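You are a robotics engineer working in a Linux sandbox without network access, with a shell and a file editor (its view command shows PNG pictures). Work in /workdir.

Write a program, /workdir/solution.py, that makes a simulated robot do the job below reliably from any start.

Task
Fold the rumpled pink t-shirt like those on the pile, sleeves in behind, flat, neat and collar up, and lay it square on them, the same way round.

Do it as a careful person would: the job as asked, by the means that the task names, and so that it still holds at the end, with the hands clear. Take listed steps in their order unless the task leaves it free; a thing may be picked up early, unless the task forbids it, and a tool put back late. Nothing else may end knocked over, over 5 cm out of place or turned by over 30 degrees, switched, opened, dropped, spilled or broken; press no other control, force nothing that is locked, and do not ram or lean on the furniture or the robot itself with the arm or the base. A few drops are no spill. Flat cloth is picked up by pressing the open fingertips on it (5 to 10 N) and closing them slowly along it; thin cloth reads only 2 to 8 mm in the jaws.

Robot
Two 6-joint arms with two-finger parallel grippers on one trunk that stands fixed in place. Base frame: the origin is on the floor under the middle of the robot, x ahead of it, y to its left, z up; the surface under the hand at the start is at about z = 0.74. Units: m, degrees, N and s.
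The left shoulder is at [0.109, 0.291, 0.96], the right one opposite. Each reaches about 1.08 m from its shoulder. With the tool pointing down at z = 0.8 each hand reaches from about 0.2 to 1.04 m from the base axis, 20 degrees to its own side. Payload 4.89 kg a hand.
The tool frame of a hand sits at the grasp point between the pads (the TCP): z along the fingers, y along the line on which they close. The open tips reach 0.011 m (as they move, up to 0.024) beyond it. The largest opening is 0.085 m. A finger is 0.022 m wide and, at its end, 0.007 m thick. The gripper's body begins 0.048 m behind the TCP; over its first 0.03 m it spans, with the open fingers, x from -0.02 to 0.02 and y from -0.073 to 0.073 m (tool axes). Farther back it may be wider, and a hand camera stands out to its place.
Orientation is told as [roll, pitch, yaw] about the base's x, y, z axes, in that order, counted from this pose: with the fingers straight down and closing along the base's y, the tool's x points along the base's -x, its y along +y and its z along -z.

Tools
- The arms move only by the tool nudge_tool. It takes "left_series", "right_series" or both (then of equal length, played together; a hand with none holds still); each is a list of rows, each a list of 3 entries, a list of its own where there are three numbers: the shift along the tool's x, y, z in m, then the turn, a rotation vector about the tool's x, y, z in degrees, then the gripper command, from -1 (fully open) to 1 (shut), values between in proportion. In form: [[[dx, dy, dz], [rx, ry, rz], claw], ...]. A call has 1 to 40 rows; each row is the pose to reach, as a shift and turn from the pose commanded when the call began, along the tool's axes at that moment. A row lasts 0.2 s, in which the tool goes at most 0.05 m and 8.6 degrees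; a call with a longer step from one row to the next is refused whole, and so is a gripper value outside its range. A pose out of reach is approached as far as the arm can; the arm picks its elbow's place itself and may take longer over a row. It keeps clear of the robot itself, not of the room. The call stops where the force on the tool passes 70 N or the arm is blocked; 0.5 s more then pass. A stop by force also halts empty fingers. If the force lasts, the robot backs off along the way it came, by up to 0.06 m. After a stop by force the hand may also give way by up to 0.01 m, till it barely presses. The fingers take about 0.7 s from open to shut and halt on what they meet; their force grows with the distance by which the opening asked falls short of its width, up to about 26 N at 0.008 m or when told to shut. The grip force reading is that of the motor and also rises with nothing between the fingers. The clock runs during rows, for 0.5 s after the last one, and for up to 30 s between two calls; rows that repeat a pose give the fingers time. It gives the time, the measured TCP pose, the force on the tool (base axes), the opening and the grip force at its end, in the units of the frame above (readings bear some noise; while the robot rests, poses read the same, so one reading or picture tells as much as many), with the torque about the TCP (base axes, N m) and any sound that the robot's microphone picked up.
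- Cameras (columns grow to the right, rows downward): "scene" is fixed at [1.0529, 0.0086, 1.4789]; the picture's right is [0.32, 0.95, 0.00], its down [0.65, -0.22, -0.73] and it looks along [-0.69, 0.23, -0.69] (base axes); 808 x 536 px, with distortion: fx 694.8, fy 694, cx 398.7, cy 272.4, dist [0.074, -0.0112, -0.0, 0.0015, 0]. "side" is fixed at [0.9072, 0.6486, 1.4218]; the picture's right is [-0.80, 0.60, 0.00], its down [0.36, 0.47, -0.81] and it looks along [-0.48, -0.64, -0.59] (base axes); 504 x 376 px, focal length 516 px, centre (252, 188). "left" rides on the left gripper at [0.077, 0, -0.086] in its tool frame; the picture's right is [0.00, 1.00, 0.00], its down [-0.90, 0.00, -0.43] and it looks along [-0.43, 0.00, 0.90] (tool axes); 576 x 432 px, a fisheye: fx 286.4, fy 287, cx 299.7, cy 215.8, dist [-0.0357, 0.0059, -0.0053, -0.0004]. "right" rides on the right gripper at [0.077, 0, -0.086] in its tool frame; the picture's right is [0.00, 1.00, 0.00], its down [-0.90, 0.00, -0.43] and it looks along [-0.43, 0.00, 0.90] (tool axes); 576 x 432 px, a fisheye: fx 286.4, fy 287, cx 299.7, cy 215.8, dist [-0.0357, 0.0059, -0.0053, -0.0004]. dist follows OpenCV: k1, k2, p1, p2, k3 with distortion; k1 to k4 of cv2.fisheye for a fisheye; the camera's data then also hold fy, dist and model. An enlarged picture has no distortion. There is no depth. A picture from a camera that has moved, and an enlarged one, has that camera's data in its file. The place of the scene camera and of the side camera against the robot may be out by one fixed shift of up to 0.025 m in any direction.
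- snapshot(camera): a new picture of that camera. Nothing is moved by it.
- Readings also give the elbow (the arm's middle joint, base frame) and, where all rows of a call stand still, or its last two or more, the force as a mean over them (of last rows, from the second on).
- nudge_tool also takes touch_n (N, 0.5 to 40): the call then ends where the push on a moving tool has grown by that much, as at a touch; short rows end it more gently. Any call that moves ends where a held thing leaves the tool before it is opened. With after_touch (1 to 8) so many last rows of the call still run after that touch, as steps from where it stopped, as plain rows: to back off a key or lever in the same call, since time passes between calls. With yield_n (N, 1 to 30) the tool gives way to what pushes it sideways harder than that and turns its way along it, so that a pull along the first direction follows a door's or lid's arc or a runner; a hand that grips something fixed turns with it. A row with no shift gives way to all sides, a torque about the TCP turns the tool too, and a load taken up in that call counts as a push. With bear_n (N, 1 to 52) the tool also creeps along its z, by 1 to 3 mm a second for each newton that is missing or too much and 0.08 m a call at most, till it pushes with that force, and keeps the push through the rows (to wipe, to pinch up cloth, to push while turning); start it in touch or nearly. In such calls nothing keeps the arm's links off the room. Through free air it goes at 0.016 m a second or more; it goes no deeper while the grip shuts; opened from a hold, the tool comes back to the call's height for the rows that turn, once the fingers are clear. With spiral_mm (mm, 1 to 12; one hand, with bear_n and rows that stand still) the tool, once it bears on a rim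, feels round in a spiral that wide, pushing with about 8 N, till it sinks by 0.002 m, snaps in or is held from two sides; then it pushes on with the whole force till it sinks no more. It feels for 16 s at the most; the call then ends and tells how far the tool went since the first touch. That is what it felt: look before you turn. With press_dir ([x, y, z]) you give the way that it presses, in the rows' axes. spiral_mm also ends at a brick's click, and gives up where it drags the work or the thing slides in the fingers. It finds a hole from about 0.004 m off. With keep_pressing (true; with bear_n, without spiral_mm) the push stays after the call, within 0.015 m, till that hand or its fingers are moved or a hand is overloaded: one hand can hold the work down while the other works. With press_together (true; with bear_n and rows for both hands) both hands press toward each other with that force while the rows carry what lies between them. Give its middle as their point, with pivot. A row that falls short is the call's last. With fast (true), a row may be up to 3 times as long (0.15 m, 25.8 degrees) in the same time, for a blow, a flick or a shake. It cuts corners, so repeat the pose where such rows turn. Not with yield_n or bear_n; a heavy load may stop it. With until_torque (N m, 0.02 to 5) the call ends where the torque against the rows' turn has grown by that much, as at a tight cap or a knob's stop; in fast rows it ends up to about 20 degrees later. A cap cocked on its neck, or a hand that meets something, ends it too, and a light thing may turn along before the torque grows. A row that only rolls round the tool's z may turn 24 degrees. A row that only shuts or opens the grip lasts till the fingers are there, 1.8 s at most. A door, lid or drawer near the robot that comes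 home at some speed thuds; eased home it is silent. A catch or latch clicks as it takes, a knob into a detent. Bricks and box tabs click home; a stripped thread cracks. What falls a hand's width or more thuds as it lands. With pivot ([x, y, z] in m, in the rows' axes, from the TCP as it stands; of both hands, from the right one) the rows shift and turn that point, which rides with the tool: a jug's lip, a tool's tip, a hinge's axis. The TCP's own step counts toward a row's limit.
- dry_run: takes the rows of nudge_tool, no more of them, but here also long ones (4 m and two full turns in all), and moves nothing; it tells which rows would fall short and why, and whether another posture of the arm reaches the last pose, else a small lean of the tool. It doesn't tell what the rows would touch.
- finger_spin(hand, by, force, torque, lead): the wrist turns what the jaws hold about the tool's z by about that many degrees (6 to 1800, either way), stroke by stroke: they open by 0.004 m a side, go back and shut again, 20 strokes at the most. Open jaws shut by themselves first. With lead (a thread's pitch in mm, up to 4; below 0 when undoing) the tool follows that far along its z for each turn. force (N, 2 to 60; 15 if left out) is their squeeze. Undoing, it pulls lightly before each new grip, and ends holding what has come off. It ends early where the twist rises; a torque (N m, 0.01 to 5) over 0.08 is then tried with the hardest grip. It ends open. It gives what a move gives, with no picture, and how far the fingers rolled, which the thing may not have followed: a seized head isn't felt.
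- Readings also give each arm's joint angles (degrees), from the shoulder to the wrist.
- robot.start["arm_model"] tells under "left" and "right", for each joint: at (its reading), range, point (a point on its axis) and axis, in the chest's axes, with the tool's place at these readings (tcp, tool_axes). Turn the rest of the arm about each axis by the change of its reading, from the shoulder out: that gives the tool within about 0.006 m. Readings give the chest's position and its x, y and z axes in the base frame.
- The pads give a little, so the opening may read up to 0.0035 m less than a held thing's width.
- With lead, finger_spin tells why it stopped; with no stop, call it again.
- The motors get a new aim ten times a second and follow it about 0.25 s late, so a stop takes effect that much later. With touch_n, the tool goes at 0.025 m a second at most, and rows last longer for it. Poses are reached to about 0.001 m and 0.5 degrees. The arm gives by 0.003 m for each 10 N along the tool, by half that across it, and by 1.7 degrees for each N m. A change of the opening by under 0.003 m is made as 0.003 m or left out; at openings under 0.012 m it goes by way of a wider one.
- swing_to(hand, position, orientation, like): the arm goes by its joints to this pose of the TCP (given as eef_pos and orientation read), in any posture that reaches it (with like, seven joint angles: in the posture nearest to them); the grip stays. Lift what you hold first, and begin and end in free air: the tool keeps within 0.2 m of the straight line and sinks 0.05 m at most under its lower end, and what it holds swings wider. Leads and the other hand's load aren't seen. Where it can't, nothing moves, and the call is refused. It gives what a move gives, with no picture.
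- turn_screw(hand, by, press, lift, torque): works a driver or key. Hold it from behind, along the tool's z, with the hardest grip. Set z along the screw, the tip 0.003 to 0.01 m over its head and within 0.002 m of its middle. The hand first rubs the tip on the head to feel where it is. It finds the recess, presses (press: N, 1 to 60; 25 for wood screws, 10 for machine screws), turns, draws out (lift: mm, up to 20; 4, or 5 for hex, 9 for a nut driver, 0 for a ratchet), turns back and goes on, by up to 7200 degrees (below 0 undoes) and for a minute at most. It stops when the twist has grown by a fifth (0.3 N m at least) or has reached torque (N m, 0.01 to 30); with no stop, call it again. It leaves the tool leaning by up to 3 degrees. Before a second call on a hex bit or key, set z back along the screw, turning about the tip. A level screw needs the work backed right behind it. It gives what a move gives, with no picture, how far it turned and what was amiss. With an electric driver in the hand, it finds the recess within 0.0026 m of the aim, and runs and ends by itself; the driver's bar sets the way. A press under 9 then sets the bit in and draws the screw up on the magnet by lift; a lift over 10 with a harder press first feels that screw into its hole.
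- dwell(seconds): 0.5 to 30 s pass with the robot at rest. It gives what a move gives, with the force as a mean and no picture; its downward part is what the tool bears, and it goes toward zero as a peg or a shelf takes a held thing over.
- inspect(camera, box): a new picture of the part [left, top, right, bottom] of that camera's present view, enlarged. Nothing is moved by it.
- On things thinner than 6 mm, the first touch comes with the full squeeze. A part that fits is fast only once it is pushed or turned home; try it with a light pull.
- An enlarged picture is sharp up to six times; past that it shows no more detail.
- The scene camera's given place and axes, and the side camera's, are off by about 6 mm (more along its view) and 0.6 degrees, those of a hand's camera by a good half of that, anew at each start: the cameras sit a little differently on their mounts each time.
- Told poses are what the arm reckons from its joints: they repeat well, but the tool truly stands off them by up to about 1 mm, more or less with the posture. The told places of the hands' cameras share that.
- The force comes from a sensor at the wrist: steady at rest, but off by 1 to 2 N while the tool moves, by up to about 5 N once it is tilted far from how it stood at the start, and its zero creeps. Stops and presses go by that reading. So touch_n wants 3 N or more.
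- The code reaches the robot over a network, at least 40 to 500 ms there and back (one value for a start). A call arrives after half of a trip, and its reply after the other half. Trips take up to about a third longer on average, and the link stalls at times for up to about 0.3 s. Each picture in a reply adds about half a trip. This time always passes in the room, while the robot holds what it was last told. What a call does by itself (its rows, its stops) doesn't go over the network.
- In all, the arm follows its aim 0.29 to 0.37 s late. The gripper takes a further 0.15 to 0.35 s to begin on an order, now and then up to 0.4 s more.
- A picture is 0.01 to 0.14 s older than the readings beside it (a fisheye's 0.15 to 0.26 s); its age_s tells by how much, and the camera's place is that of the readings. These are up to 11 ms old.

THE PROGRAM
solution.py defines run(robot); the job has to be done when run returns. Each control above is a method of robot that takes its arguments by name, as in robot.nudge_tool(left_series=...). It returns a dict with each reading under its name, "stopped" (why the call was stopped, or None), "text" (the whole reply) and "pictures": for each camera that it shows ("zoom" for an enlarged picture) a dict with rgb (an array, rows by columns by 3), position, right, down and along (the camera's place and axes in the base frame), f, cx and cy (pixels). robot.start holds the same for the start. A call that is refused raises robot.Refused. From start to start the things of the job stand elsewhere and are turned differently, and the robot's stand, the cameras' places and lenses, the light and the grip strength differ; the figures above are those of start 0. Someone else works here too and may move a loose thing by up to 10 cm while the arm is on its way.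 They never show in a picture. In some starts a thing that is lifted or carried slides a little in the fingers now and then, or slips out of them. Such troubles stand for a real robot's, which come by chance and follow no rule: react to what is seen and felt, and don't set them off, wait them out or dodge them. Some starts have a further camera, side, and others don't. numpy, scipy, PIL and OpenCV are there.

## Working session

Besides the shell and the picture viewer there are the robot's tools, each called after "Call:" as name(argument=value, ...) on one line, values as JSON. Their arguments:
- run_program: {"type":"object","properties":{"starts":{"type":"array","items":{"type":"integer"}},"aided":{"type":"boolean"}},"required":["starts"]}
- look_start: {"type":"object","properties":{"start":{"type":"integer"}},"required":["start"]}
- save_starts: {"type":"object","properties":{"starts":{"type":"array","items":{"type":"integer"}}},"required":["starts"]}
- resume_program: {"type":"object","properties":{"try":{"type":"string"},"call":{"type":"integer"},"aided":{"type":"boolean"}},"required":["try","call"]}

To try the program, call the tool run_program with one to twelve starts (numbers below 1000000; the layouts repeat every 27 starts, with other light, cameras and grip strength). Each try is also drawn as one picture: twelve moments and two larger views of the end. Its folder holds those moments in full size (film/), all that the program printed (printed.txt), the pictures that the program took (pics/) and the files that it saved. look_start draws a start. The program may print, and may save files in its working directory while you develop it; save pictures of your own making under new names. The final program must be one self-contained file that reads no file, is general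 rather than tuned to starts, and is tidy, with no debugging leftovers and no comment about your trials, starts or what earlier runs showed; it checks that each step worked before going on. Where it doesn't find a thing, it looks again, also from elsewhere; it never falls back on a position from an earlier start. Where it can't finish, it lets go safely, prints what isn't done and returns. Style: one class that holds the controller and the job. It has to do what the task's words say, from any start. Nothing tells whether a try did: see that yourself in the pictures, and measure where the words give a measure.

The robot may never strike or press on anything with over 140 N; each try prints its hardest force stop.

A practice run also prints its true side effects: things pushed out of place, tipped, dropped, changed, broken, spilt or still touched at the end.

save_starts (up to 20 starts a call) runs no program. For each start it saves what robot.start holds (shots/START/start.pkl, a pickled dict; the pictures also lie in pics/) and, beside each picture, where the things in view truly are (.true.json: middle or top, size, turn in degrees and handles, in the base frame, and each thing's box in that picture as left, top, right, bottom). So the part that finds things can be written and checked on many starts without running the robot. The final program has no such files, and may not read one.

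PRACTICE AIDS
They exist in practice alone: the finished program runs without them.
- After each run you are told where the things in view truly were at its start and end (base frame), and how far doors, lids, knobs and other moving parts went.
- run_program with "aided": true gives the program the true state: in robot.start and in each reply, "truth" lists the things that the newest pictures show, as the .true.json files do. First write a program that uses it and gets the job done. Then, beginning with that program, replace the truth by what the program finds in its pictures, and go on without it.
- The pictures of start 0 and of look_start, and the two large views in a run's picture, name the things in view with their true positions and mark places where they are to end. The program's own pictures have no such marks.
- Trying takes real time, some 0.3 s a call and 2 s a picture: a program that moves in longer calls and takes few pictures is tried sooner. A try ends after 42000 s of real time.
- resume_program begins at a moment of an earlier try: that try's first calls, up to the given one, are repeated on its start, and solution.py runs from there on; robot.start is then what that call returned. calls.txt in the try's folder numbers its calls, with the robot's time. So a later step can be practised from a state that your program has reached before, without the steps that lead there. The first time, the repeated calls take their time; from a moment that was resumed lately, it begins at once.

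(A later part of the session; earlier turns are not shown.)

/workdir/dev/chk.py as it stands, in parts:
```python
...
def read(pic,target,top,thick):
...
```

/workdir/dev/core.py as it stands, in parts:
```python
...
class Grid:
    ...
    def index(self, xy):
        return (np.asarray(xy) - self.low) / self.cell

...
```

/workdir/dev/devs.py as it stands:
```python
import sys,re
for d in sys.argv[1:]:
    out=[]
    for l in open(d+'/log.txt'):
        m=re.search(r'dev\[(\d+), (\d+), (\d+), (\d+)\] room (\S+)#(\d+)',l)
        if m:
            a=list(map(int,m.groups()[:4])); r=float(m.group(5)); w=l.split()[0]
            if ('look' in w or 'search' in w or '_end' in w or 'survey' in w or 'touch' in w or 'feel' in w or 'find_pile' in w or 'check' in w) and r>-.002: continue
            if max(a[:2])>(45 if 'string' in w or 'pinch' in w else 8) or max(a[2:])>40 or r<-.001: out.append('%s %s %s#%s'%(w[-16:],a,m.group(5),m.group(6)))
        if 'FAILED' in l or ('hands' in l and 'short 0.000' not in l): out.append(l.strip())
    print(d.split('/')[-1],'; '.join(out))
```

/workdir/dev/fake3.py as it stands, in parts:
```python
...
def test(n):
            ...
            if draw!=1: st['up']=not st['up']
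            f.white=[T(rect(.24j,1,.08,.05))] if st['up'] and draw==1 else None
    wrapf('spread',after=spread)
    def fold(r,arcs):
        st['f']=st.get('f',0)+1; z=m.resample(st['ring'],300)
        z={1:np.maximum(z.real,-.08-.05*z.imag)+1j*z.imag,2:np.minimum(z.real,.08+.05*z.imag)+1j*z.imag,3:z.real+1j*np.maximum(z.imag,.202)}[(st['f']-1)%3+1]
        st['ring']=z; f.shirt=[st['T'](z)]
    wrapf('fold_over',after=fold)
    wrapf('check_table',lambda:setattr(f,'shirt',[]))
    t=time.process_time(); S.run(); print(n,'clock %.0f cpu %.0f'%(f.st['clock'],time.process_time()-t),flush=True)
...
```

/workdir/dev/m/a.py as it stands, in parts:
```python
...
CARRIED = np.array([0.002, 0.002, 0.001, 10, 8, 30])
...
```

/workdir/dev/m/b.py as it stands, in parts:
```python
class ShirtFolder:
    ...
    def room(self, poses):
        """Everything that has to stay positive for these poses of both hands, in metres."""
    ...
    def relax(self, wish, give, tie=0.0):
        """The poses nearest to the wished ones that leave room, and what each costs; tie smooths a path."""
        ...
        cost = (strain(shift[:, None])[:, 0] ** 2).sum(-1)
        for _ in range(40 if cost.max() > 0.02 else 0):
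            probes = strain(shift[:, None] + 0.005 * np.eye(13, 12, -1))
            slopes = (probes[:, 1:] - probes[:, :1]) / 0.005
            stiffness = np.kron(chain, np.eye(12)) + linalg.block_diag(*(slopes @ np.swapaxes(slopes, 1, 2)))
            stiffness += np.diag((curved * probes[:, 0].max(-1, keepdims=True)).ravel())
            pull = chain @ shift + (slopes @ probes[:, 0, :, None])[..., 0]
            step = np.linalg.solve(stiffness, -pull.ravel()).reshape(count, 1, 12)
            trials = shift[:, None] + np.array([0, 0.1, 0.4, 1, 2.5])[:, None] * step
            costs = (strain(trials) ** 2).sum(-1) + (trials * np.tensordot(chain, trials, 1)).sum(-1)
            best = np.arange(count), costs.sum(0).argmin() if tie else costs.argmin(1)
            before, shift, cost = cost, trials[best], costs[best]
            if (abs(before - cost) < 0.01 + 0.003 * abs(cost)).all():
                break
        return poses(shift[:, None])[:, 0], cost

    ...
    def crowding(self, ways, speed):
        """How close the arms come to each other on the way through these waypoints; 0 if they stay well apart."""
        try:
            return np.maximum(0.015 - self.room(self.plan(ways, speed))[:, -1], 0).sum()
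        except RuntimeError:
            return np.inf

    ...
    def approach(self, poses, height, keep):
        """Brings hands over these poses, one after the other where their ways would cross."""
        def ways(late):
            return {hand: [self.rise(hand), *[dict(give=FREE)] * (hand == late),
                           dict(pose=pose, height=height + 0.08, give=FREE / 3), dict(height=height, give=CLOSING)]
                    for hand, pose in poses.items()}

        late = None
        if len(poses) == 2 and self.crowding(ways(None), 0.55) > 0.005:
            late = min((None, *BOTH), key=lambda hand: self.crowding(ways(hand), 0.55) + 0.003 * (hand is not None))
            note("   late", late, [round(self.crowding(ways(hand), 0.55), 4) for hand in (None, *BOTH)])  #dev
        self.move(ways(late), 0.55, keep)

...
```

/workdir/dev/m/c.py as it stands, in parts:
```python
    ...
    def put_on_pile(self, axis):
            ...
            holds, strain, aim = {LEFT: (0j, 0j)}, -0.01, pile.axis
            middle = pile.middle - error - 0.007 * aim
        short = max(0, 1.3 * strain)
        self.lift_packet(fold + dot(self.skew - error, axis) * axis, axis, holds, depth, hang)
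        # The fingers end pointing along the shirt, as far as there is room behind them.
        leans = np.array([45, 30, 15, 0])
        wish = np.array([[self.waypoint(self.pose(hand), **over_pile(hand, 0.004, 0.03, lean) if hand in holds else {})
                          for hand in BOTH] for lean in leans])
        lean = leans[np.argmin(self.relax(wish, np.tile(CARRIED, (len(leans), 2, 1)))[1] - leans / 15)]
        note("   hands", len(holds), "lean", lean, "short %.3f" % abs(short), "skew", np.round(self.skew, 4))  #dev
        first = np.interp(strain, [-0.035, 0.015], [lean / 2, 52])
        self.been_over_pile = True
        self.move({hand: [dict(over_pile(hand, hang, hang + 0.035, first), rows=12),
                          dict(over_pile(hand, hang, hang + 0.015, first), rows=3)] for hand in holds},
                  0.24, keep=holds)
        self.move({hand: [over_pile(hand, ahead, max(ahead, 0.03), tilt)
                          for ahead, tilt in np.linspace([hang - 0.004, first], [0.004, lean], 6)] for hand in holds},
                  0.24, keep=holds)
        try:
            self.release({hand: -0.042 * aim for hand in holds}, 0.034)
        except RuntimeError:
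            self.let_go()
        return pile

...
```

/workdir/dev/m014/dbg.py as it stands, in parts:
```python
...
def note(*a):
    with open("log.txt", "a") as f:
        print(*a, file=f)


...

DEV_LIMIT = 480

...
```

```bash
cd /workdir && export OMP_NUM_THREADS=1 OPENBLAS_NUM_THREADS=1; (python3 dev/fake3.py 0 1 2 3 4 5 6 7 8 9 10 11 12 13 > /tmp/f1.txt 2>&1 &) ; python3 dev/fake3.py 14 15 16 17 18 19 20 21 22 23 24 25 26 > /tmp/f2.txt 2>&1; sleep 30; cat /tmp/f1.txt /tmp/f2.txt | grep -v "lies folded" | tr '\n' ';'; python3 dev/devs.py /tmp/fake/{0..26} | cut -c1-330; grep -h "hands\|late" /tmp/fake/{0..26}/log.txt | cut -c1-60
```

```text
0 clock 216 cpu 16;1 clock 215 cpu 17;2 clock 218 cpu 17;3 clock 216 cpu 12;4 clock 219 cpu 15;5 clock 216 cpu 17;6 clock 214 cpu 18;7 clock 216 cpu 15;8 clock 217 cpu 12;9 clock 216 cpu 10;10 clock 219 cpu 13;11 clock 217 cpu 12;12 clock 216 cpu 10;13 clock 218 cpu 12;14 clock 218 cpu 22;15 clock 219 cpu 18;16 clock 217 cpu 11;17 clock 222 cpu 13;18 clock 219 cpu 13;19 clock 217 cpu 19;20 clock 217 cpu 16;21 clock 218 cpu 16;22 clock 215 cpu 10;23 clock 218 cpu 12;24 clock 217 cpu 10;25 clock 215 cpu 10;26 clock 217 cpu 11;0 
1 w/spread [0, 0, 8, 48] 0.008#12
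2 _pile/touch_down [0, 0, 0, 0] -0.003#10
3 
4 w/string_out [2, 0, 41, 0] 0.008#0; w/spread [0, 0, 43, 20] 0.007#0; w/spread [0, 0, 48, 7] 0.008#0; _pile/touch_down [0, 0, 0, 0] -0.003#10
5 w/spread [12, 0, 52, 0] -0.001#9; _pile/touch_down [0, 1, 0, 0] -0.003#10
6 _pile/touch_down [0, 0, 0, 0] -0.003#10
7 _pile/touch_down [0, 0, 0, 0] -0.004#10
8 
9 _pile/touch_down [0, 1, 0, 0] -0.003#10; empt/put_on_pile [12, 4, 34, 23] -0.003#6
10 w/spread [0, 0, 41, 33] 0.007#12; _pile/touch_down [0, 0, 0, 0] -0.003#10
11 w/spread [11, 0, 32, 2] -0.005#9
12 
13 _pile/touch_down [0, 0, 0, 0] -0.003#10
14 w/spread [0, 0, 51, 45] 0.006#12; w/spread [0, 0, 23, 41] 0.007#12; w/spread [0, 0, 45, 45] 0.007#0; _pile/touch_down [0, 0, 0, 0] -0.003#10
15 w/spread [0, 0, 43, 37] 0.007#12; w/spread [0, 0, 22, 43] 0.008#12; w/spread [0, 0, 37, 41] 0.007#0; hands 2 lean 45 short 0.016 skew 0j
16 
17 w/spread [0, 0, 41, 18] 0.007#0; w/spread [0, 0, 47, 6] 0.008#0
18 w/spread [5, 0, 26, 2] -0.005#9; empt/put_on_pile [4, 0, 24, 1] -0.002#10
19 _pile/touch_down [0, 0, 0, 0] -0.004#10
20 w/spread [0, 0, 3, 41] 0.008#12
21 w/spread [0, 0, 41, 33] 0.007#12; hands 2 lean 45 short 0.014 skew 0j
22 w/spread [12, 0, 49, 0] -0.001#9; _pile/touch_down [0, 0, 0, 0] -0.003#10
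23 w/spread [0, 0, 7, 45] 0.008#12; _pile/touch_down [0, 0, 0, 0] -0.003#10; hands 2 lean 45 short 0.016 skew 0j
24 
25 _pile/touch_down [0, 0, 0, 0] -0.003#10
26 _pile/touch_down [0, 0, 0, 0] -0.003#10
   late 0 [0.0117, 0.0066, 0.0125]
   hands 2 lean 45 short 0.000 skew 0j
   late None [0.0057, 0.006, 0.0105]
   late 0 [0.0119, 0.0068, 0.0189]
   hands 1 lean 45 short 0.000 skew 0j
   late 1 [0.0097, 0.0121, 0.0048]
   late 0 [0.0092, 0.0048, 0.0116]
   hands 2 lean 45 short 0.000 skew 0j
   late 1 [0.0084, 0.0092, 0.0046]
   hands 2 lean 30 short 0.000 skew 0j
   late 1 [0.0064, 0.0142, 0.0]
   late None [0.0056, 0.009, 0.0066]
   hands 2 lean 45 short 0.000 skew 0j
   hands 2 lean 15 short 0.000 skew 0j
   late None [0.0055, 0.0072, 0.0028]
   hands 2 lean 45 short 0.000 skew 0j
   late 1 [0.008, 0.0107, 0.0039]
   hands 2 lean 45 short 0.000 skew 0j
   late 0 [0.0118, 0.0067, 0.0132]
   hands 2 lean 45 short 0.000 skew 0j
   hands 2 lean 45 short 0.000 skew 0j
   late 1 [0.0095, 0.0115, 0.0046]
   late 0 [0.0094, 0.0049, 0.0106]
   hands 2 lean 45 short 0.000 skew 0j
   late 1 [0.0071, 0.0106, 0.0007]
   hands 2 lean 30 short 0.000 skew 0j
   late 0 [0.0079, 0.0043, 0.0096]
   hands 2 lean 45 short 0.000 skew 0j
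   late 1 [0.0071, 0.0098, 0.0024]
   late 0 [0.0101, 0.0055, 0.0125]
   hands 2 lean 45 short 0.000 skew 0j
   late 1 [0.0095, 0.0138, 0.0058]
   late None [0.0096, 0.0082, 0.0136]
   hands 2 lean 45 short 0.000 skew 0j
   late None [0.009, 0.013, 0.009]
   late 0 [0.0082, 0.005, 0.0133]
   hands 2 lean 45 short 0.016 skew 0j
   late 0 [0.0105, 0.0061, 0.0173]
   hands 2 lean 45 short 0.000 skew 0j
   late 1 [0.0063, 0.0145, 0.001]
   hands 2 lean 45 short 0.000 skew 0j
   late 1 [0.0117, 0.0095, 0.006]
   hands 2 lean 30 short 0.000 skew 0j
   late 0 [0.0103, 0.0062, 0.0122]
   hands 2 lean 45 short 0.000 skew 0j
   late 0 [0.0118, 0.0068, 0.0136]
   hands 2 lean 45 short 0.000 skew 0j
   late 1 [0.0096, 0.0116, 0.0046]
   late 0 [0.0094, 0.0049, 0.0108]
   hands 2 lean 45 short 0.014 skew 0j
   hands 2 lean 0 short 0.000 skew 0j
   late 0 [0.0113, 0.0067, 0.0143]
   hands 2 lean 45 short 0.016 skew 0j
   late 0 [0.0089, 0.0048, 0.0097]
   hands 2 lean 45 short 0.000 skew 0j
   hands 2 lean 30 short 0.000 skew 0j
   late 0 [0.0082, 0.0045, 0.0104]
   hands 2 lean 45 short 0.000 skew 0j
```

```bash
cd /workdir && export OMP_NUM_THREADS=1 OPENBLAS_NUM_THREADS=1; python3 - <<'E'
def sub(f,a,b):
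    s=open(f).read(); assert s.count(a)==1,(f,a,s.count(a)); open(f,'w').write(s.replace(a,b))
B='dev/m/b.py'
sub(B,"0.55) > 0.005:","0.55) > 0.012:")
sub(B,"self.crowding(ways(hand), 0.55) + 0.003 * (hand is not None))","self.crowding(ways(hand), 0.55))")
E
for n in 9 18 0 22 5; do echo $n; grep "put_on_pile" /tmp/fake/$n/log.txt | grep dev | cut -c1-200; done; cp dev/sol_014.py solution.py; sed 's/check_table/check_pile/; s/lambda:setattr(f,.shirt.,\[\])/lambda p:setattr(f,"shirt",[])/' dev/fake3.py > /tmp/fake3_old.py; python3 /tmp/fake3_old.py 9 18 0 22 5 >/dev/null; echo OLD; for n in 9 18 0 22 5; do echo $n; grep "put_on_pile" /tmp/fake/$n/log.txt | grep dev | cut -c1-200; done; ./mk.sh
```

```text
9
attempt/put_on_pile    t=192.8 r=150 n=15 | 0.295 0.721 0.236 93 5 -23 F0 w3.0 | 0.302 0.585 0.236 93 30 -23 F0 w3.0 dev[0, 0, 0, 0] room 0.013#24  
attempt/put_on_pile    t=197.6 r=150 n=20 | 0.117 0.717 0.061 123 11 -35 F0 w3.0 | 0.118 0.572 0.058 111 40 -44 F0 w3.0 dev[12, 4, 34, 23] room -0.003#6  
put_on_pile/release    t=199.4 r=151 n=5 | 0.071 0.715 0.131 131 16 -28 F0 w34.0 | 0.072 0.570 0.128 111 40 -44 F0 w34.0 dev[0, 0, 8, 0] room 0.008#6  
18
attempt/put_on_pile    t=198.4 r=76 n=15 | 0.279 0.769 0.237 93 5 -15 F0 w3.0 | 0.288 0.634 0.237 93 30 -15 F0 w3.0 dev[0, 0, 0, 0] room 0.013#24  
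attempt/put_on_pile    t=201.6 r=77 n=12 | 0.090 0.755 0.061 92 1 -6 F0 w3.0 | 0.100 0.622 0.060 94 30 -29 F0 w3.0 dev[4, 0, 24, 1] room -0.002#10  
put_on_pile/release    t=203.4 r=77 n=5 | 0.044 0.752 0.131 92 4 5 F0 w34.0 | 0.054 0.620 0.130 106 34 -24 F0 w34.0 dev[1, 0, 11, 11] room 0.002#10  
0
attempt/put_on_pile    t=194.0 r=15 n=16 | 0.271 0.765 0.247 90 5 -30 F0 w3.0 | 0.269 0.629 0.247 92 33 -51 F0 w3.0 dev[0, 0, 0, 22] room 0.007#12  
attempt/put_on_pile    t=197.4 r=16 n=13 | 0.083 0.767 0.070 94 8 -40 F0 w3.0 | 0.082 0.631 0.070 92 32 -47 F0 w3.0 dev[0, 0, 5, 16] room 0.007#10  
put_on_pile/release    t=199.2 r=16 n=5 | 0.037 0.767 0.140 102 13 -33 F0 w34.0 | 0.035 0.631 0.140 93 33 -47 F0 w34.0 dev[0, 0, 8, 1] room 0.008#10  
22
attempt/put_on_pile    t=193.6 r=140 n=15 | 0.267 0.730 0.236 87 5 0 F0 w3.0 | 0.261 0.594 0.236 88 30 0 F0 w3.0 dev[0, 0, 0, 0] room 0.013#24  
attempt/put_on_pile    t=196.8 r=141 n=12 | 0.079 0.738 0.059 85 13 19 F0 w3.0 | 0.073 0.602 0.059 88 31 -3 F0 w3.0 dev[0, 0, 19, 7] room 0.007#10  
put_on_pile/release    t=198.6 r=141 n=5 | 0.033 0.740 0.129 87 17 23 F0 w34.0 | 0.028 0.603 0.129 100 38 1 F0 w34.0 dev[0, 1, 4, 12] room 0.007#10  
5
attempt/put_on_pile    t=193.8 r=93 n=15 | 0.284 0.761 0.236 88 5 -7 F0 w3.0 | 0.281 0.625 0.236 88 30 -7 F0 w3.0 dev[0, 0, 0, 0] room 0.013#24  
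attempt/put_on_pile    t=197.0 r=94 n=12 | 0.096 0.765 0.059 88 12 11 F0 w3.0 | 0.093 0.630 0.059 89 31 -13 F0 w3.0 dev[0, 0, 26, 7] room 0.006#10  
put_on_pile/release    t=198.8 r=94 n=5 | 0.051 0.766 0.129 90 15 14 F0 w34.0 | 0.047 0.631 0.129 98 34 -7 F0 w34.0 dev[0, 0, 3, 9] room 0.007#10  
OLD
9
attempt/put_on_pile    t=192.8 r=10 n=15 | 0.292 0.721 0.236 93 5 -23 F0 w3.0 | 0.299 0.585 0.236 93 30 -23 F0 w3.0 dev[0, 0, 0, 0] room 0.013#24  
attempt/put_on_pile    t=196.0 r=10 n=12 | 0.105 0.711 0.059 94 7 -13 F0 w3.0 | 0.112 0.575 0.059 93 30 -45 F0 w3.0 dev[0, 0, 32, 1] room 0.008#10  
put_on_pile/release    t=197.8 r=10 n=5 | 0.059 0.708 0.129 96 8 -7 F0 w34.0 | 0.066 0.573 0.129 99 34 -42 F0 w34.0 dev[0, 0, 6, 6] room 0.011#1  
18
attempt/put_on_pile    t=197.6 r=22 n=15 | 0.284 0.770 0.237 93 5 -15 F0 w3.0 | 0.293 0.634 0.237 93 30 -15 F0 w3.0 dev[0, 0, 0, 0] room 0.013#24  
attempt/put_on_pile    t=200.8 r=22 n=12 | 0.095 0.754 0.061 91 0 -7 F0 w3.0 | 0.105 0.623 0.060 94 30 -30 F0 w3.0 dev[5, 0, 23, 1] room -0.002#10  
put_on_pile/release    t=202.6 r=22 n=5 | 0.049 0.751 0.131 91 3 4 F0 w34.0 | 0.059 0.620 0.130 105 34 -25 F0 w34.0 dev[1, 0, 11, 11] room 0.002#10  
0
attempt/put_on_pile    t=193.2 r=33 n=16 | 0.268 0.765 0.247 90 5 -29 F0 w3.0 | 0.266 0.629 0.247 92 33 -49 F0 w3.0 dev[0, 0, 0, 22] room 0.008#12  
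attempt/put_on_pile    t=196.6 r=33 n=13 | 0.080 0.767 0.070 94 9 -39 F0 w3.0 | 0.079 0.631 0.070 92 32 -46 F0 w3.0 dev[0, 0, 6, 15] room 0.007#10  
put_on_pile/release    t=198.4 r=33 n=5 | 0.034 0.767 0.140 102 13 -32 F0 w34.0 | 0.032 0.631 0.140 93 33 -47 F0 w34.0 dev[0, 0, 8, 1] room 0.008#10  
22
attempt/put_on_pile    t=193.6 r=42 n=15 | 0.278 0.730 0.236 88 5 0 F0 w3.0 | 0.272 0.594 0.236 87 30 0 F0 w3.0 dev[0, 0, 0, 0] room 0.013#24  
attempt/put_on_pile    t=196.8 r=42 n=12 | 0.090 0.738 0.059 85 12 18 F0 w3.0 | 0.084 0.602 0.059 88 31 -5 F0 w3.0 dev[0, 0, 18, 7] room 0.007#10  
put_on_pile/release    t=198.6 r=43 n=5 | 0.044 0.739 0.129 87 16 21 F0 w34.0 | 0.038 0.604 0.129 97 36 0 F0 w34.0 dev[0, 0, 3, 9] room 0.007#10  
5
attempt/put_on_pile    t=193.8 r=51 n=15 | 0.293 0.760 0.236 88 5 -7 F0 w3.0 | 0.289 0.624 0.236 88 30 -8 F0 w3.0 dev[0, 0, 0, 0] room 0.013#24  
attempt/put_on_pile    t=197.0 r=52 n=12 | 0.105 0.765 0.059 88 12 10 F0 w3.0 | 0.101 0.629 0.059 89 31 -15 F0 w3.0 dev[0, 0, 25, 6] room 0.007#10  
put_on_pile/release    t=198.8 r=52 n=5 | 0.059 0.766 0.129 89 15 13 F0 w34.0 | 0.055 0.631 0.129 97 34 -9 F0 w34.0 dev[0, 0, 3, 8] room 0.007#10  
```

```bash
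cd /workdir && export OMP_NUM_THREADS=1 OPENBLAS_NUM_THREADS=1; python3 - <<'E'
def sub(f,a,b):
    s=open(f).read(); assert s.count(a)==1,(f,a,s.count(a)); open(f,'w').write(s.replace(a,b))
C='dev/m/c.py'
sub(C,"""        note("   hands",""","""        rq, rc = self.relax(wish, np.tile(CARRIED, (len(leans), 2, 1))); note("   leans", np.round(rc, 1).tolist(), np.round(rq[..., 3:6]).astype(int).tolist(), self.room(rq).argmin(-1).tolist())  #dev
        note("   hands",""")
E
./mk.sh; (python3 dev/fake3.py 9 18 0 22 5 3 >/dev/null &) ; python3 dev/fake3.py 12 19 20 25 6 7 > /dev/null; sleep 5; for n in 9 18 0 22 5 3 12 19 20 25 6 7; do echo $n; grep "leans\|put_on_pile   " /tmp/fake/$n/log.txt | tail -n +1 | sed 2d | cut -c1-200; done; grep table /tmp/fake/9/log.txt | head -1
```

```text
9
   leans [1.2, 0.4, 0.1, 0.3] [[[94, 7, -13], [93, 30, -45]], [[94, 6, -13], [93, 30, -30]], [[93, 6, -13], [93, 31, -15]], [[93, 7, 8], [93, 31, 0]]] [10, 10, 10, 10]
attempt/put_on_pile    t=197.6 r=11 n=20 | 0.117 0.717 0.061 123 11 -35 F0 w3.0 | 0.118 0.572 0.058 111 40 -44 F0 w3.0 dev[12, 4, 34, 23] room -0.003#6  
18
   leans [14.8, 1.4, 0.5, 0.2] [[[94, 2, -6], [104, 33, -42]], [[94, 7, 3], [94, 30, -28]], [[94, 7, 4], [93, 30, -15]], [[93, 6, 6], [93, 30, 0]]] [10, 10, 10, 10]
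attempt/put_on_pile    t=200.8 r=23 n=12 | 0.090 0.755 0.061 92 1 -6 F0 w3.0 | 0.100 0.622 0.060 94 30 -29 F0 w3.0 dev[4, 0, 24, 1] room -0.002#10  
0
   leans [0.7, 0.9, 1.0, 1.0] [[[94, 8, -39], [92, 32, -46]], [[93, 9, -30], [92, 33, -31]], [[92, 10, -15], [91, 33, -16]], [[89, 10, 0], [90, 34, 0]]] [10, 10, 10, 10]
attempt/put_on_pile    t=196.6 r=37 n=13 | 0.083 0.767 0.070 94 8 -40 F0 w3.0 | 0.082 0.631 0.070 92 32 -47 F0 w3.0 dev[0, 0, 5, 16] room 0.007#10  
22
   leans [7.8, 4.7, 2.8, 1.8] [[[86, 13, 14], [95, 34, -9]], [[86, 13, 15], [91, 32, -5]], [[85, 13, 18], [89, 31, -4]], [[84, 12, 21], [88, 31, -3]]] [10, 10, 10, 10]
attempt/put_on_pile    t=196.8 r=50 n=12 | 0.079 0.738 0.059 85 13 19 F0 w3.0 | 0.073 0.602 0.059 88 31 -3 F0 w3.0 dev[0, 0, 19, 7] room 0.007#10  
5
   leans [32.0, 3.5, 2.0, 1.4] [[[117, 40, -25], [100, 40, -28]], [[88, 12, 10], [92, 31, -15]], [[87, 12, 11], [89, 30, -12]], [[87, 12, 15], [88, 31, -5]]] [10, 10, 10, 10]
attempt/put_on_pile    t=197.0 r=61 n=12 | 0.096 0.765 0.059 88 12 11 F0 w3.0 | 0.093 0.630 0.059 89 31 -13 F0 w3.0 dev[0, 0, 26, 7] room 0.006#10  
3
   leans [3.3, 1.9, 1.4, 0.4] [[[75, 13, -9], [76, 31, -25]], [[75, 12, -8], [75, 31, -24]], [[74, 12, -6], [74, 33, -19]], [[72, 8, 11], [73, 31, -1]]] [10, 10, 10, 10]
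attempt/put_on_pile    t=197.0 r=71 n=12 | 0.120 0.712 0.069 75 12 -8 F0 w3.0 | 0.080 0.583 0.069 75 31 -24 F0 w3.0 dev[0, 0, 22, 6] room 0.007#10  
12
   leans [0.0, 0.0, 0.0, 0.0] [[[102, 5, -45], [102, 30, -45]], [[102, 5, -30], [102, 30, -30]], [[102, 5, -15], [102, 30, -15]], [[102, 5, 0], [102, 30, 0]]] [24, 24, 24, 24]
attempt/put_on_pile    t=196.8 r=13 n=13 | 0.085 0.745 0.070 102 5 -45 F0 w3.0 | 0.113 0.612 0.070 102 30 -45 F0 w3.0 dev[0, 0, 0, 15] room 0.009#12  
19
   leans [0.4, 0.5, 0.6, 0.7] [[[93, 7, -45], [93, 32, -45]], [[93, 8, -30], [92, 32, -30]], [[93, 9, -15], [92, 32, -15]], [[91, 9, 0], [91, 33, 0]]] [10, 10, 10, 10]
attempt/put_on_pile    t=197.4 r=26 n=13 | 0.098 0.765 0.060 93 7 -45 F0 w3.0 | 0.099 0.629 0.060 93 32 -45 F0 w3.0 dev[0, 0, 3, 17] room 0.006#12  
20
   leans [1.9, 1.9, 1.6, 1.1] [[[92, 12, -36], [85, 31, -54]], [[89, 13, -21], [84, 31, -38]], [[85, 13, -3], [84, 31, -22]], [[82, 11, 13], [83, 32, -5]]] [10, 10, 10, 10]
attempt/put_on_pile    t=197.6 r=40 n=13 | 0.102 0.773 0.070 91 12 -37 F0 w3.0 | 0.087 0.639 0.070 85 32 -53 F0 w3.0 dev[0, 0, 8, 19] room 0.006#12  
25
   leans [3.8, 2.4, 1.9, 1.8] [[[89, 14, -4], [88, 31, -30]], [[88, 14, -4], [87, 30, -28]], [[88, 14, -2], [87, 31, -22]], [[86, 13, 10], [86, 33, -6]]] [10, 10, 10, 10]
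attempt/put_on_pile    t=196.2 r=52 n=12 | 0.065 0.776 0.059 90 14 -5 F0 w3.0 | 0.057 0.640 0.059 87 31 -29 F0 w3.0 dev[0, 0, 25, 5] room 0.007#10  
6
   leans [0.0, 0.0, 0.0, 0.0] [[[97, 5, -45], [97, 30, -45]], [[97, 5, -30], [97, 30, -30]], [[97, 5, -15], [97, 30, -15]], [[97, 5, -4], [97, 30, 0]]] [24, 24, 24, 10]
attempt/put_on_pile    t=195.8 r=67 n=12 | 0.103 0.743 0.059 97 5 -45 F0 w3.0 | 0.119 0.608 0.059 97 30 -45 F0 w3.0 dev[0, 0, 1, 1] room 0.009#10  
7
   leans [0.9, 1.1, 1.2, 1.2] [[[94, 9, -45], [93, 33, -46]], [[94, 9, -30], [92, 33, -31]], [[93, 10, -14], [91, 34, -17]], [[89, 11, -6], [90, 34, 1]]] [10, 10, 10, 10]
attempt/put_on_pile    t=195.8 r=78 n=12 | 0.095 0.766 0.060 94 9 -45 F0 w3.0 | 0.093 0.630 0.060 93 33 -46 F0 w3.0 dev[0, 0, 4, 3] room 0.007#10  
table [ 0.288 -0.324  0.74 ] 0.0 heap (0.154+0.292j) pile (0.186+0.646j) span 0.548 near 0.112 mid 0.288
```

```bash
cd /workdir && export OMP_NUM_THREADS=1 OPENBLAS_NUM_THREADS=1; python3 - <<'E'
def sub(f,a,b):
    s=open(f).read(); assert s.count(a)==1,(f,a,s.count(a)); open(f,'w').write(s.replace(a,b))
B='dev/m/b.py'
sub(B,"""            trials = shift[:, None]""","""            step /= np.maximum(abs(step).max(-1, keepdims=True), 1)
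            trials = shift[:, None]""")
E
./mk.sh; (python3 dev/fake3.py 9 18 0 22 5 3 >/dev/null &) ; python3 dev/fake3.py 12 19 20 25 6 7 > /dev/null; sleep 5; for n in 9 18 0 22 5 3 12 19 20 25 6 7; do echo $n; grep "leans\|put_on_pile   " /tmp/fake/$n/log.txt | tail -n +1 | sed 2d | cut -c1-200; done
```

```text
9
   leans [122862.0, 0.4, 0.1, 0.2] [[[80, 1, -57], [94, 30, -45]], [[93, 6, -13], [93, 30, -30]], [[93, 6, -13], [93, 31, -15]], [[93, 7, 8], [93, 30, -1]]] [1, 10, 10, 10]
attempt/put_on_pile    t=196.0 r=11 n=12 | 0.108 0.711 0.059 94 7 -14 F0 w3.0 | 0.115 0.575 0.059 93 30 -30 F0 w3.0 dev[0, 0, 16, 2] room 0.007#10  
18
   leans [28.6, 13.9, 13.3, 0.2] [[[89, 0, -7], [103, 33, -43]], [[92, 1, -6], [95, 31, -29]], [[93, 1, -6], [93, 30, -15]], [[93, 6, 6], [93, 30, -1]]] [10, 10, 10, 10]
attempt/put_on_pile    t=197.4 r=24 n=12 | 0.092 0.758 0.059 94 7 5 F0 w3.0 | 0.100 0.622 0.059 93 31 0 F0 w3.0 dev[0, 0, 5, 2] room 0.007#10  
0
   leans [0.7, 0.9, 1.0, 1.0] [[[94, 8, -39], [92, 32, -47]], [[93, 9, -30], [92, 33, -31]], [[92, 10, -15], [91, 33, -16]], [[89, 10, 0], [90, 34, 0]]] [10, 10, 10, 10]
attempt/put_on_pile    t=196.6 r=35 n=13 | 0.083 0.767 0.070 94 8 -40 F0 w3.0 | 0.082 0.631 0.070 92 32 -46 F0 w3.0 dev[0, 0, 5, 16] room 0.007#10  
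22
   leans [184765.8, 1929.1, 2.9, 1.8] [[[89, 6, -57], [89, 30, -44]], [[78, 2, -2], [101, 33, -25]], [[84, 13, 17], [91, 32, -6]], [[85, 12, 20], [88, 31, -3]]] [6, 6, 10, 10]
attempt/put_on_pile    t=196.8 r=45 n=12 | 0.079 0.738 0.059 85 12 19 F0 w3.0 | 0.073 0.602 0.059 88 31 -3 F0 w3.0 dev[0, 0, 19, 7] room 0.007#10  
5
   leans [193934.4, 17.4, 2.0, 1.4] [[[90, 7, -54], [90, 30, -45]], [[71, 6, 5], [101, 33, -25]], [[88, 13, 11], [89, 30, -13]], [[86, 12, 16], [88, 31, -6]]] [6, 10, 10, 10]
attempt/put_on_pile    t=196.8 r=56 n=12 | 0.096 0.765 0.059 88 12 11 F0 w3.0 | 0.093 0.630 0.059 89 31 -13 F0 w3.0 dev[0, 0, 26, 6] room 0.007#10  
3
   leans [127769.4, 1.9, 1.5, 0.4] [[[81, 8, -47], [74, 30, -45]], [[75, 12, -9], [75, 32, -24]], [[75, 12, -8], [74, 33, -21]], [[72, 7, 14], [73, 30, 0]]] [1, 10, 10, 10]
attempt/put_on_pile    t=196.0 r=67 n=12 | 0.120 0.712 0.059 75 12 -9 F0 w3.0 | 0.080 0.583 0.059 75 32 -24 F0 w3.0 dev[0, 0, 21, 6] room 0.007#10  
12
   leans [0.0, 0.0, 0.0, 0.0] [[[102, 5, -45], [102, 30, -45]], [[102, 5, -30], [102, 30, -30]], [[102, 5, -15], [102, 30, -15]], [[102, 5, 0], [102, 30, 0]]] [24, 24, 24, 24]
attempt/put_on_pile    t=196.8 r=11 n=13 | 0.085 0.745 0.070 102 5 -45 F0 w3.0 | 0.113 0.612 0.070 102 30 -45 F0 w3.0 dev[0, 0, 0, 15] room 0.009#12  
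19
   leans [0.4, 0.5, 0.6, 0.7] [[[93, 7, -45], [93, 32, -45]], [[93, 8, -30], [92, 32, -30]], [[93, 9, -15], [92, 32, -15]], [[91, 9, 0], [91, 33, 0]]] [10, 10, 10, 10]
attempt/put_on_pile    t=197.4 r=23 n=13 | 0.098 0.765 0.060 93 7 -45 F0 w3.0 | 0.099 0.629 0.060 93 32 -45 F0 w3.0 dev[0, 0, 3, 16] room 0.006#12  
20
   leans [1.9, 1.9, 1.6, 1.2] [[[92, 12, -36], [85, 31, -54]], [[90, 13, -21], [84, 31, -38]], [[86, 13, -4], [84, 31, -22]], [[82, 11, 13], [83, 32, -5]]] [10, 10, 10, 10]
attempt/put_on_pile    t=197.6 r=37 n=13 | 0.102 0.773 0.070 91 12 -36 F0 w3.0 | 0.087 0.639 0.070 85 31 -54 F0 w3.0 dev[0, 0, 9, 19] room 0.006#12  
25
   leans [152778.5, 2.4, 1.9, 1.7] [[[78, 2, -50], [83, 23, -34]], [[88, 14, -4], [87, 30, -28]], [[88, 14, -2], [87, 31, -23]], [[85, 13, 11], [87, 32, -8]]] [6, 10, 10, 10]
attempt/put_on_pile    t=196.2 r=46 n=12 | 0.065 0.776 0.059 90 14 -5 F0 w3.0 | 0.057 0.640 0.059 87 31 -29 F0 w3.0 dev[0, 0, 25, 7] room 0.007#10  
6
   leans [0.0, 0.0, 0.0, 0.0] [[[97, 5, -45], [97, 30, -45]], [[97, 5, -30], [97, 30, -30]], [[97, 5, -15], [97, 30, -15]], [[97, 5, -4], [97, 30, 0]]] [24, 24, 24, 10]
attempt/put_on_pile    t=198.8 r=58 n=12 | 0.103 0.743 0.060 97 5 -45 F0 w3.0 | 0.119 0.608 0.060 97 30 -45 F0 w3.0 dev[0, 0, 1, 1] room 0.008#10  
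7
   leans [0.9, 1.1, 1.2, 1.3] [[[94, 9, -45], [93, 33, -46]], [[94, 9, -30], [92, 33, -31]], [[93, 10, -15], [91, 34, -16]], [[88, 11, -6], [90, 34, 1]]] [10, 10, 10, 10]
attempt/put_on_pile    t=195.8 r=72 n=12 | 0.095 0.766 0.060 94 9 -45 F0 w3.0 | 0.093 0.630 0.060 93 33 -46 F0 w3.0 dev[0, 0, 4, 3] room 0.007#10  
```

```bash
cd /workdir && export OMP_NUM_THREADS=1 OPENBLAS_NUM_THREADS=1; python3 - <<'E'
import re
def sub(f,a,b):
    s=open(f).read(); assert s.count(a)==1,(f,a,s.count(a)); open(f,'w').write(s.replace(a,b))
B,C='dev/m/b.py','dev/m/c.py'
sub(B,"""            step /= np.maximum(abs(step).max(-1, keepdims=True), 1)
""","")
s=open(C).read()
a=s.index("        lean = leans[np.argmin"); b=s.index("        self.been_over_pile = True")
s=s[:a]+'''        ends, cost = self.relax(wish, np.tile(CARRIED, (len(leans), 2, 1)))
        best = np.argmin(cost - leans / 15)
        first = np.interp(strain, [-0.035, 0.015], [leans[best] / 2, 52])
        last = np.minimum(-ends[best, :, 5], leans[best])
        note("   hands", len(holds), "lean", leans[best], np.round(last), "short %.3f" % abs(short), "skew", np.round(self.skew, 4))  #dev
'''+s[b:]
open(C,'w').write(s)
sub(C,"""                          for ahead, tilt in np.linspace([hang - 0.004, first], [0.004, lean], 6)] for hand in holds},
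                  0.24, keep=holds)
""","""                          for ahead, tilt in np.linspace([hang - 0.004, first], [0.004, last[hand]], 6)]
                   for hand in holds}, 0.24, keep=holds)
""")
E
./mk.sh; (python3 dev/fake3.py 0 1 2 3 4 5 6 7 8 9 10 11 12 13 > /tmp/f1.txt 2>&1 &) ; python3 dev/fake3.py 14 15 16 17 18 19 20 21 22 23 24 25 26 > /tmp/f2.txt 2>&1; sleep 30; cat /tmp/f1.txt /tmp/f2.txt | grep -v "lies folded" | tr '\n' ';'; python3 dev/devs.py /tmp/fake/{0..26} | grep -i "put_on\|FAIL" | cut -c1-330; for n in {0..26}; do echo -n "$n "; grep "   hands" /tmp/fake/$n/log.txt | cut -c4-32 | tr '\n' ' '; grep "put_on_pile   " /tmp/fake/$n/log.txt | tail -1 | cut -c43-200; done;  grep -c "late" /tmp/fake/{0..26}/log.txt | grep -v :0
```

```text
0 clock 215 cpu 12;1 clock 214 cpu 11;2 clock 216 cpu 11;3 clock 215 cpu 10;4 clock 218 cpu 13;5 clock 216 cpu 10;6 clock 214 cpu 10;7 clock 215 cpu 12;8 clock 217 cpu 12;9 clock 214 cpu 14;10 clock 218 cpu 12;11 clock 216 cpu 13;12 clock 215 cpu 11;13 clock 217 cpu 11;14 clock 218 cpu 14;15 clock 218 cpu 13;16 clock 216 cpu 10;17 clock 221 cpu 15;18 clock 219 cpu 10;19 clock 216 cpu 11;20 clock 216 cpu 13;21 clock 216 cpu 11;22 clock 215 cpu 11;23 clock 217 cpu 11;24 clock 216 cpu 10;25 clock 215 cpu 10;26 clock 216 cpu 12;0 hands 2 lean 45 [39. 45.] sho  0.083 0.767 0.070 94 9 -38 F0 w3.0 | 0.082 0.631 0.070 91 32 -47 F0 w3.0 dev[0, 0, 4, 15] room 0.007#10  
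1 hands 1 lean 45 [45.  0.] sho  0.092 0.689 0.070 102 0 -45 F0 w3.0 | 0.201 0.056 0.456 8 2 0 F0 w85.0 dev[0, 0, 0, 0] room 0.037#12  
2 hands 2 lean 45 [37. 45.] sho  0.119 0.792 0.059 90 12 -31 F0 w3.0 | 0.103 0.658 0.059 84 31 -50 F0 w3.0 dev[0, 0, 7, 8] room 0.007#10  
3 hands 2 lean 30 [ 8. 24.] sho  0.119 0.712 0.069 73 11 -5 F0 w3.0 | 0.080 0.583 0.069 74 31 -23 F0 w3.0 dev[0, 0, 6, 1] room 0.006#10  
4 hands 2 lean 45 [38. 45.] sho  0.105 0.771 0.059 93 12 -35 F0 w3.0 | 0.094 0.635 0.059 88 32 -49 F0 w3.0 dev[0, 0, 16, 4] room 0.006#10  
5 hands 2 lean 15 [-11.  12.] s  0.096 0.765 0.059 86 12 15 F0 w3.0 | 0.093 0.630 0.059 89 30 -12 F0 w3.0 dev[0, 0, 7, 4] room 0.007#10  
6 hands 2 lean 45 [45. 45.] sho  0.103 0.743 0.059 97 5 -45 F0 w3.0 | 0.119 0.608 0.059 97 30 -45 F0 w3.0 dev[0, 0, 1, 1] room 0.009#10  
7 hands 2 lean 45 [45. 45.] sho  0.095 0.766 0.060 94 9 -45 F0 w3.0 | 0.093 0.630 0.060 93 33 -46 F0 w3.0 dev[0, 0, 4, 3] room 0.007#10  
8 hands 2 lean 45 [45. 45.] sho | 0.095 0.765 0.068 93 8 -45 F0 w3.0 | 0.093 0.629 0.068 92 33 -46 F0 w3.0 dev[0, 0, 4, 17] room 0.006#12  
9 hands 2 lean 45 [13. 45.] sho | 0.108 0.711 0.059 94 7 -13 F0 w3.0 | 0.115 0.575 0.059 93 30 -45 F0 w3.0 dev[0, 0, 5, 2] room 0.007#10  
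10 hands 2 lean 45 [45. 45.] sho | 0.099 0.767 0.059 94 9 -40 F0 w3.0 | 0.096 0.631 0.059 91 32 -51 F0 w3.0 dev[0, 0, 6, 18] room 0.006#12  
11 hands 2 lean 30 [ 1. 29.] sho | 0.083 0.745 0.069 103 5 1 F0 w3.0 | 0.113 0.612 0.069 103 30 -29 F0 w3.0 dev[0, 0, 1, 0] room 0.011#10  
12 hands 2 lean 45 [45. 45.] sho | 0.085 0.745 0.070 102 5 -45 F0 w3.0 | 0.113 0.612 0.070 102 30 -45 F0 w3.0 dev[0, 0, 0, 15] room 0.009#12  
13 hands 2 lean 45 [39. 45.] sho | 0.098 0.708 0.059 95 11 -36 F0 w3.0 | 0.092 0.572 0.059 89 32 -50 F0 w3.0 dev[0, 0, 7, 5] room 0.007#10  
14 hands 2 lean 45 [38. 45.] sho  0.092 0.714 0.061 93 12 -34 F0 w3.0 | 0.084 0.579 0.061 88 31 -51 F0 w3.0 dev[0, 0, 7, 14] room 0.007#10  
15 hands 2 lean 45 [36. 45.] sho  0.105 0.773 0.069 90 13 -31 F0 w3.0 | 0.087 0.639 0.069 83 31 -50 F0 w3.0 dev[0, 1, 8, 13] room 0.003#12  
16 hands 2 lean 45 [45. 45.] sho  0.074 0.697 0.072 93 6 -45 F0 w3.0 | 0.080 0.564 0.072 93 31 -45 F0 w3.0 dev[0, 0, 2, 2] room 0.007#10  
17 hands 2 lean 45 [37. 45.] sho  0.106 0.773 0.060 89 13 -32 F0 w3.0 | 0.086 0.639 0.060 83 32 -49 F0 w3.0 dev[0, 0, 11, 4] room 0.006#10  
18 hands 2 lean 30 [-3. 28.] sho  0.092 0.758 0.060 94 7 5 F0 w3.0 | 0.100 0.622 0.060 94 30 -27 F0 w3.0 dev[0, 0, 3, 1] room 0.007#10  
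19 hands 2 lean 45 [45. 45.] sho  0.098 0.765 0.060 93 7 -45 F0 w3.0 | 0.099 0.629 0.060 93 32 -45 F0 w3.0 dev[0, 0, 3, 17] room 0.006#12  
20 hands 2 lean 45 [36. 45.] sho  0.102 0.773 0.070 91 12 -32 F0 w3.0 | 0.087 0.639 0.070 84 31 -50 F0 w3.0 dev[0, 0, 7, 18] room 0.006#12  
21 hands 2 lean 45 [45. 45.] sho  0.094 0.760 0.069 94 5 -45 F0 w3.0 | 0.102 0.624 0.069 94 30 -45 F0 w3.0 dev[0, 1, 2, 14] room 0.004#12  
22 hands 2 lean 0 [-21.   0.] sh | 0.079 0.738 0.059 83 11 28 F0 w3.0 | 0.073 0.602 0.059 88 30 -2 F0 w3.0 dev[0, 0, 8, 4] room 0.007#10  
23 hands 2 lean 45 [39. 45.] sho | 0.097 0.766 0.059 94 11 -35 F0 w3.0 | 0.089 0.631 0.059 88 32 -50 F0 w3.0 dev[0, 1, 8, 12] room 0.002#12  
24 hands 2 lean 45 [38. 45.] sho | 0.088 0.755 0.069 96 5 -37 F0 w3.0 | 0.102 0.620 0.069 96 30 -45 F0 w3.0 dev[0, 0, 1, 11] room 0.009#10  
25 hands 2 lean 30 [ 4. 28.] sho | 0.065 0.776 0.059 88 14 -2 F0 w3.0 | 0.057 0.640 0.059 87 30 -28 F0 w3.0 dev[0, 0, 9, 3] room 0.007#10  
26 hands 2 lean 45 [45. 45.] sho | 0.093 0.763 0.060 93 6 -45 F0 w3.0 | 0.097 0.627 0.060 93 31 -45 F0 w3.0 dev[0, 0, 2, 7] room 0.007#10  
```

```bash
cd /workdir && export OMP_NUM_THREADS=1 OPENBLAS_NUM_THREADS=1; sed -i 's/last = np.minimum(-ends\[best, :, 5\], leans\[best\])/last = np.minimum(8 - ends[best, :, 5], leans[best])/' dev/m/c.py; sed -i 's/^DEV_LIMIT = 480/DEV_LIMIT = 700/' dev/m/dbg.py; ./mk.sh; (python3 dev/fake3.py 9 18 3 11 >/dev/null &) ; python3 dev/fake3.py 22 5 25 1 > /dev/null; sleep 3; for n in 9 18 3 11 22 5 25 1; do echo -n "$n "; grep "   hands" /tmp/fake/$n/log.txt | cut -c4-32 | tr '\n' ' '; grep "put_on_pile   " /tmp/fake/$n/log.txt | tail -1 | cut -c43-200; done; rm -rf dev/m015; cp -r dev/m dev/m015; cp solution.py dev/sol_015.py; python3 -c "
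import random; random.seed(15)
print([ (lambda n:n-n%27+l)(random.randrange(1000,999000)) for l in (6,7,9,10,12,13,17,19,20,0,24,1)])"
```

```text
9 hands 2 lean 45 [21. 45.] sho  0.108 0.711 0.059 94 7 -13 F0 w3.0 | 0.115 0.575 0.059 93 30 -45 F0 w3.0 dev[0, 0, 8, 2] room 0.007#10  
18 hands 2 lean 30 [ 5. 30.] sho  0.092 0.758 0.060 94 7 4 F0 w3.0 | 0.100 0.622 0.060 94 30 -28 F0 w3.0 dev[0, 0, 9, 2] room 0.007#10  
3 hands 2 lean 30 [16. 30.] sho  0.120 0.712 0.069 74 12 -7 F0 w3.0 | 0.080 0.583 0.069 74 31 -24 F0 w3.0 dev[0, 0, 9, 6] room 0.007#10  
11 hands 2 lean 30 [ 9. 30.] sho  0.266 0.787 0.246 103 5 -15 F0 w3.0 | 0.296 0.654 0.246 103 30 -15 F0 w3.0 dev[0, 0, 0, 0] room 0.012#24  
22 hands 2 lean 0 [-13.   0.] sh  0.079 0.738 0.059 84 12 24 F0 w3.0 | 0.073 0.602 0.059 88 30 -2 F0 w3.0 dev[0, 0, 11, 5] room 0.007#10  
5 hands 2 lean 15 [-3. 15.] sho  0.096 0.765 0.059 87 12 13 F0 w3.0 | 0.093 0.630 0.059 89 30 -13 F0 w3.0 dev[0, 0, 10, 5] room 0.007#10  
25 hands 2 lean 30 [12. 30.] sho  0.065 0.776 0.059 89 14 -4 F0 w3.0 | 0.057 0.640 0.059 87 31 -29 F0 w3.0 dev[0, 0, 9, 3] room 0.007#10  
1 hands 1 lean 45 [45.  8.] sho  0.092 0.689 0.070 102 0 -45 F0 w3.0 | 0.201 0.056 0.456 8 2 0 F0 w85.0 dev[0, 0, 0, 0] room 0.037#12  
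[220137, 13210, 547623, 772750, 38919, 166684, 958355, 251551, 18704, 58617, 923235, 844966]
```

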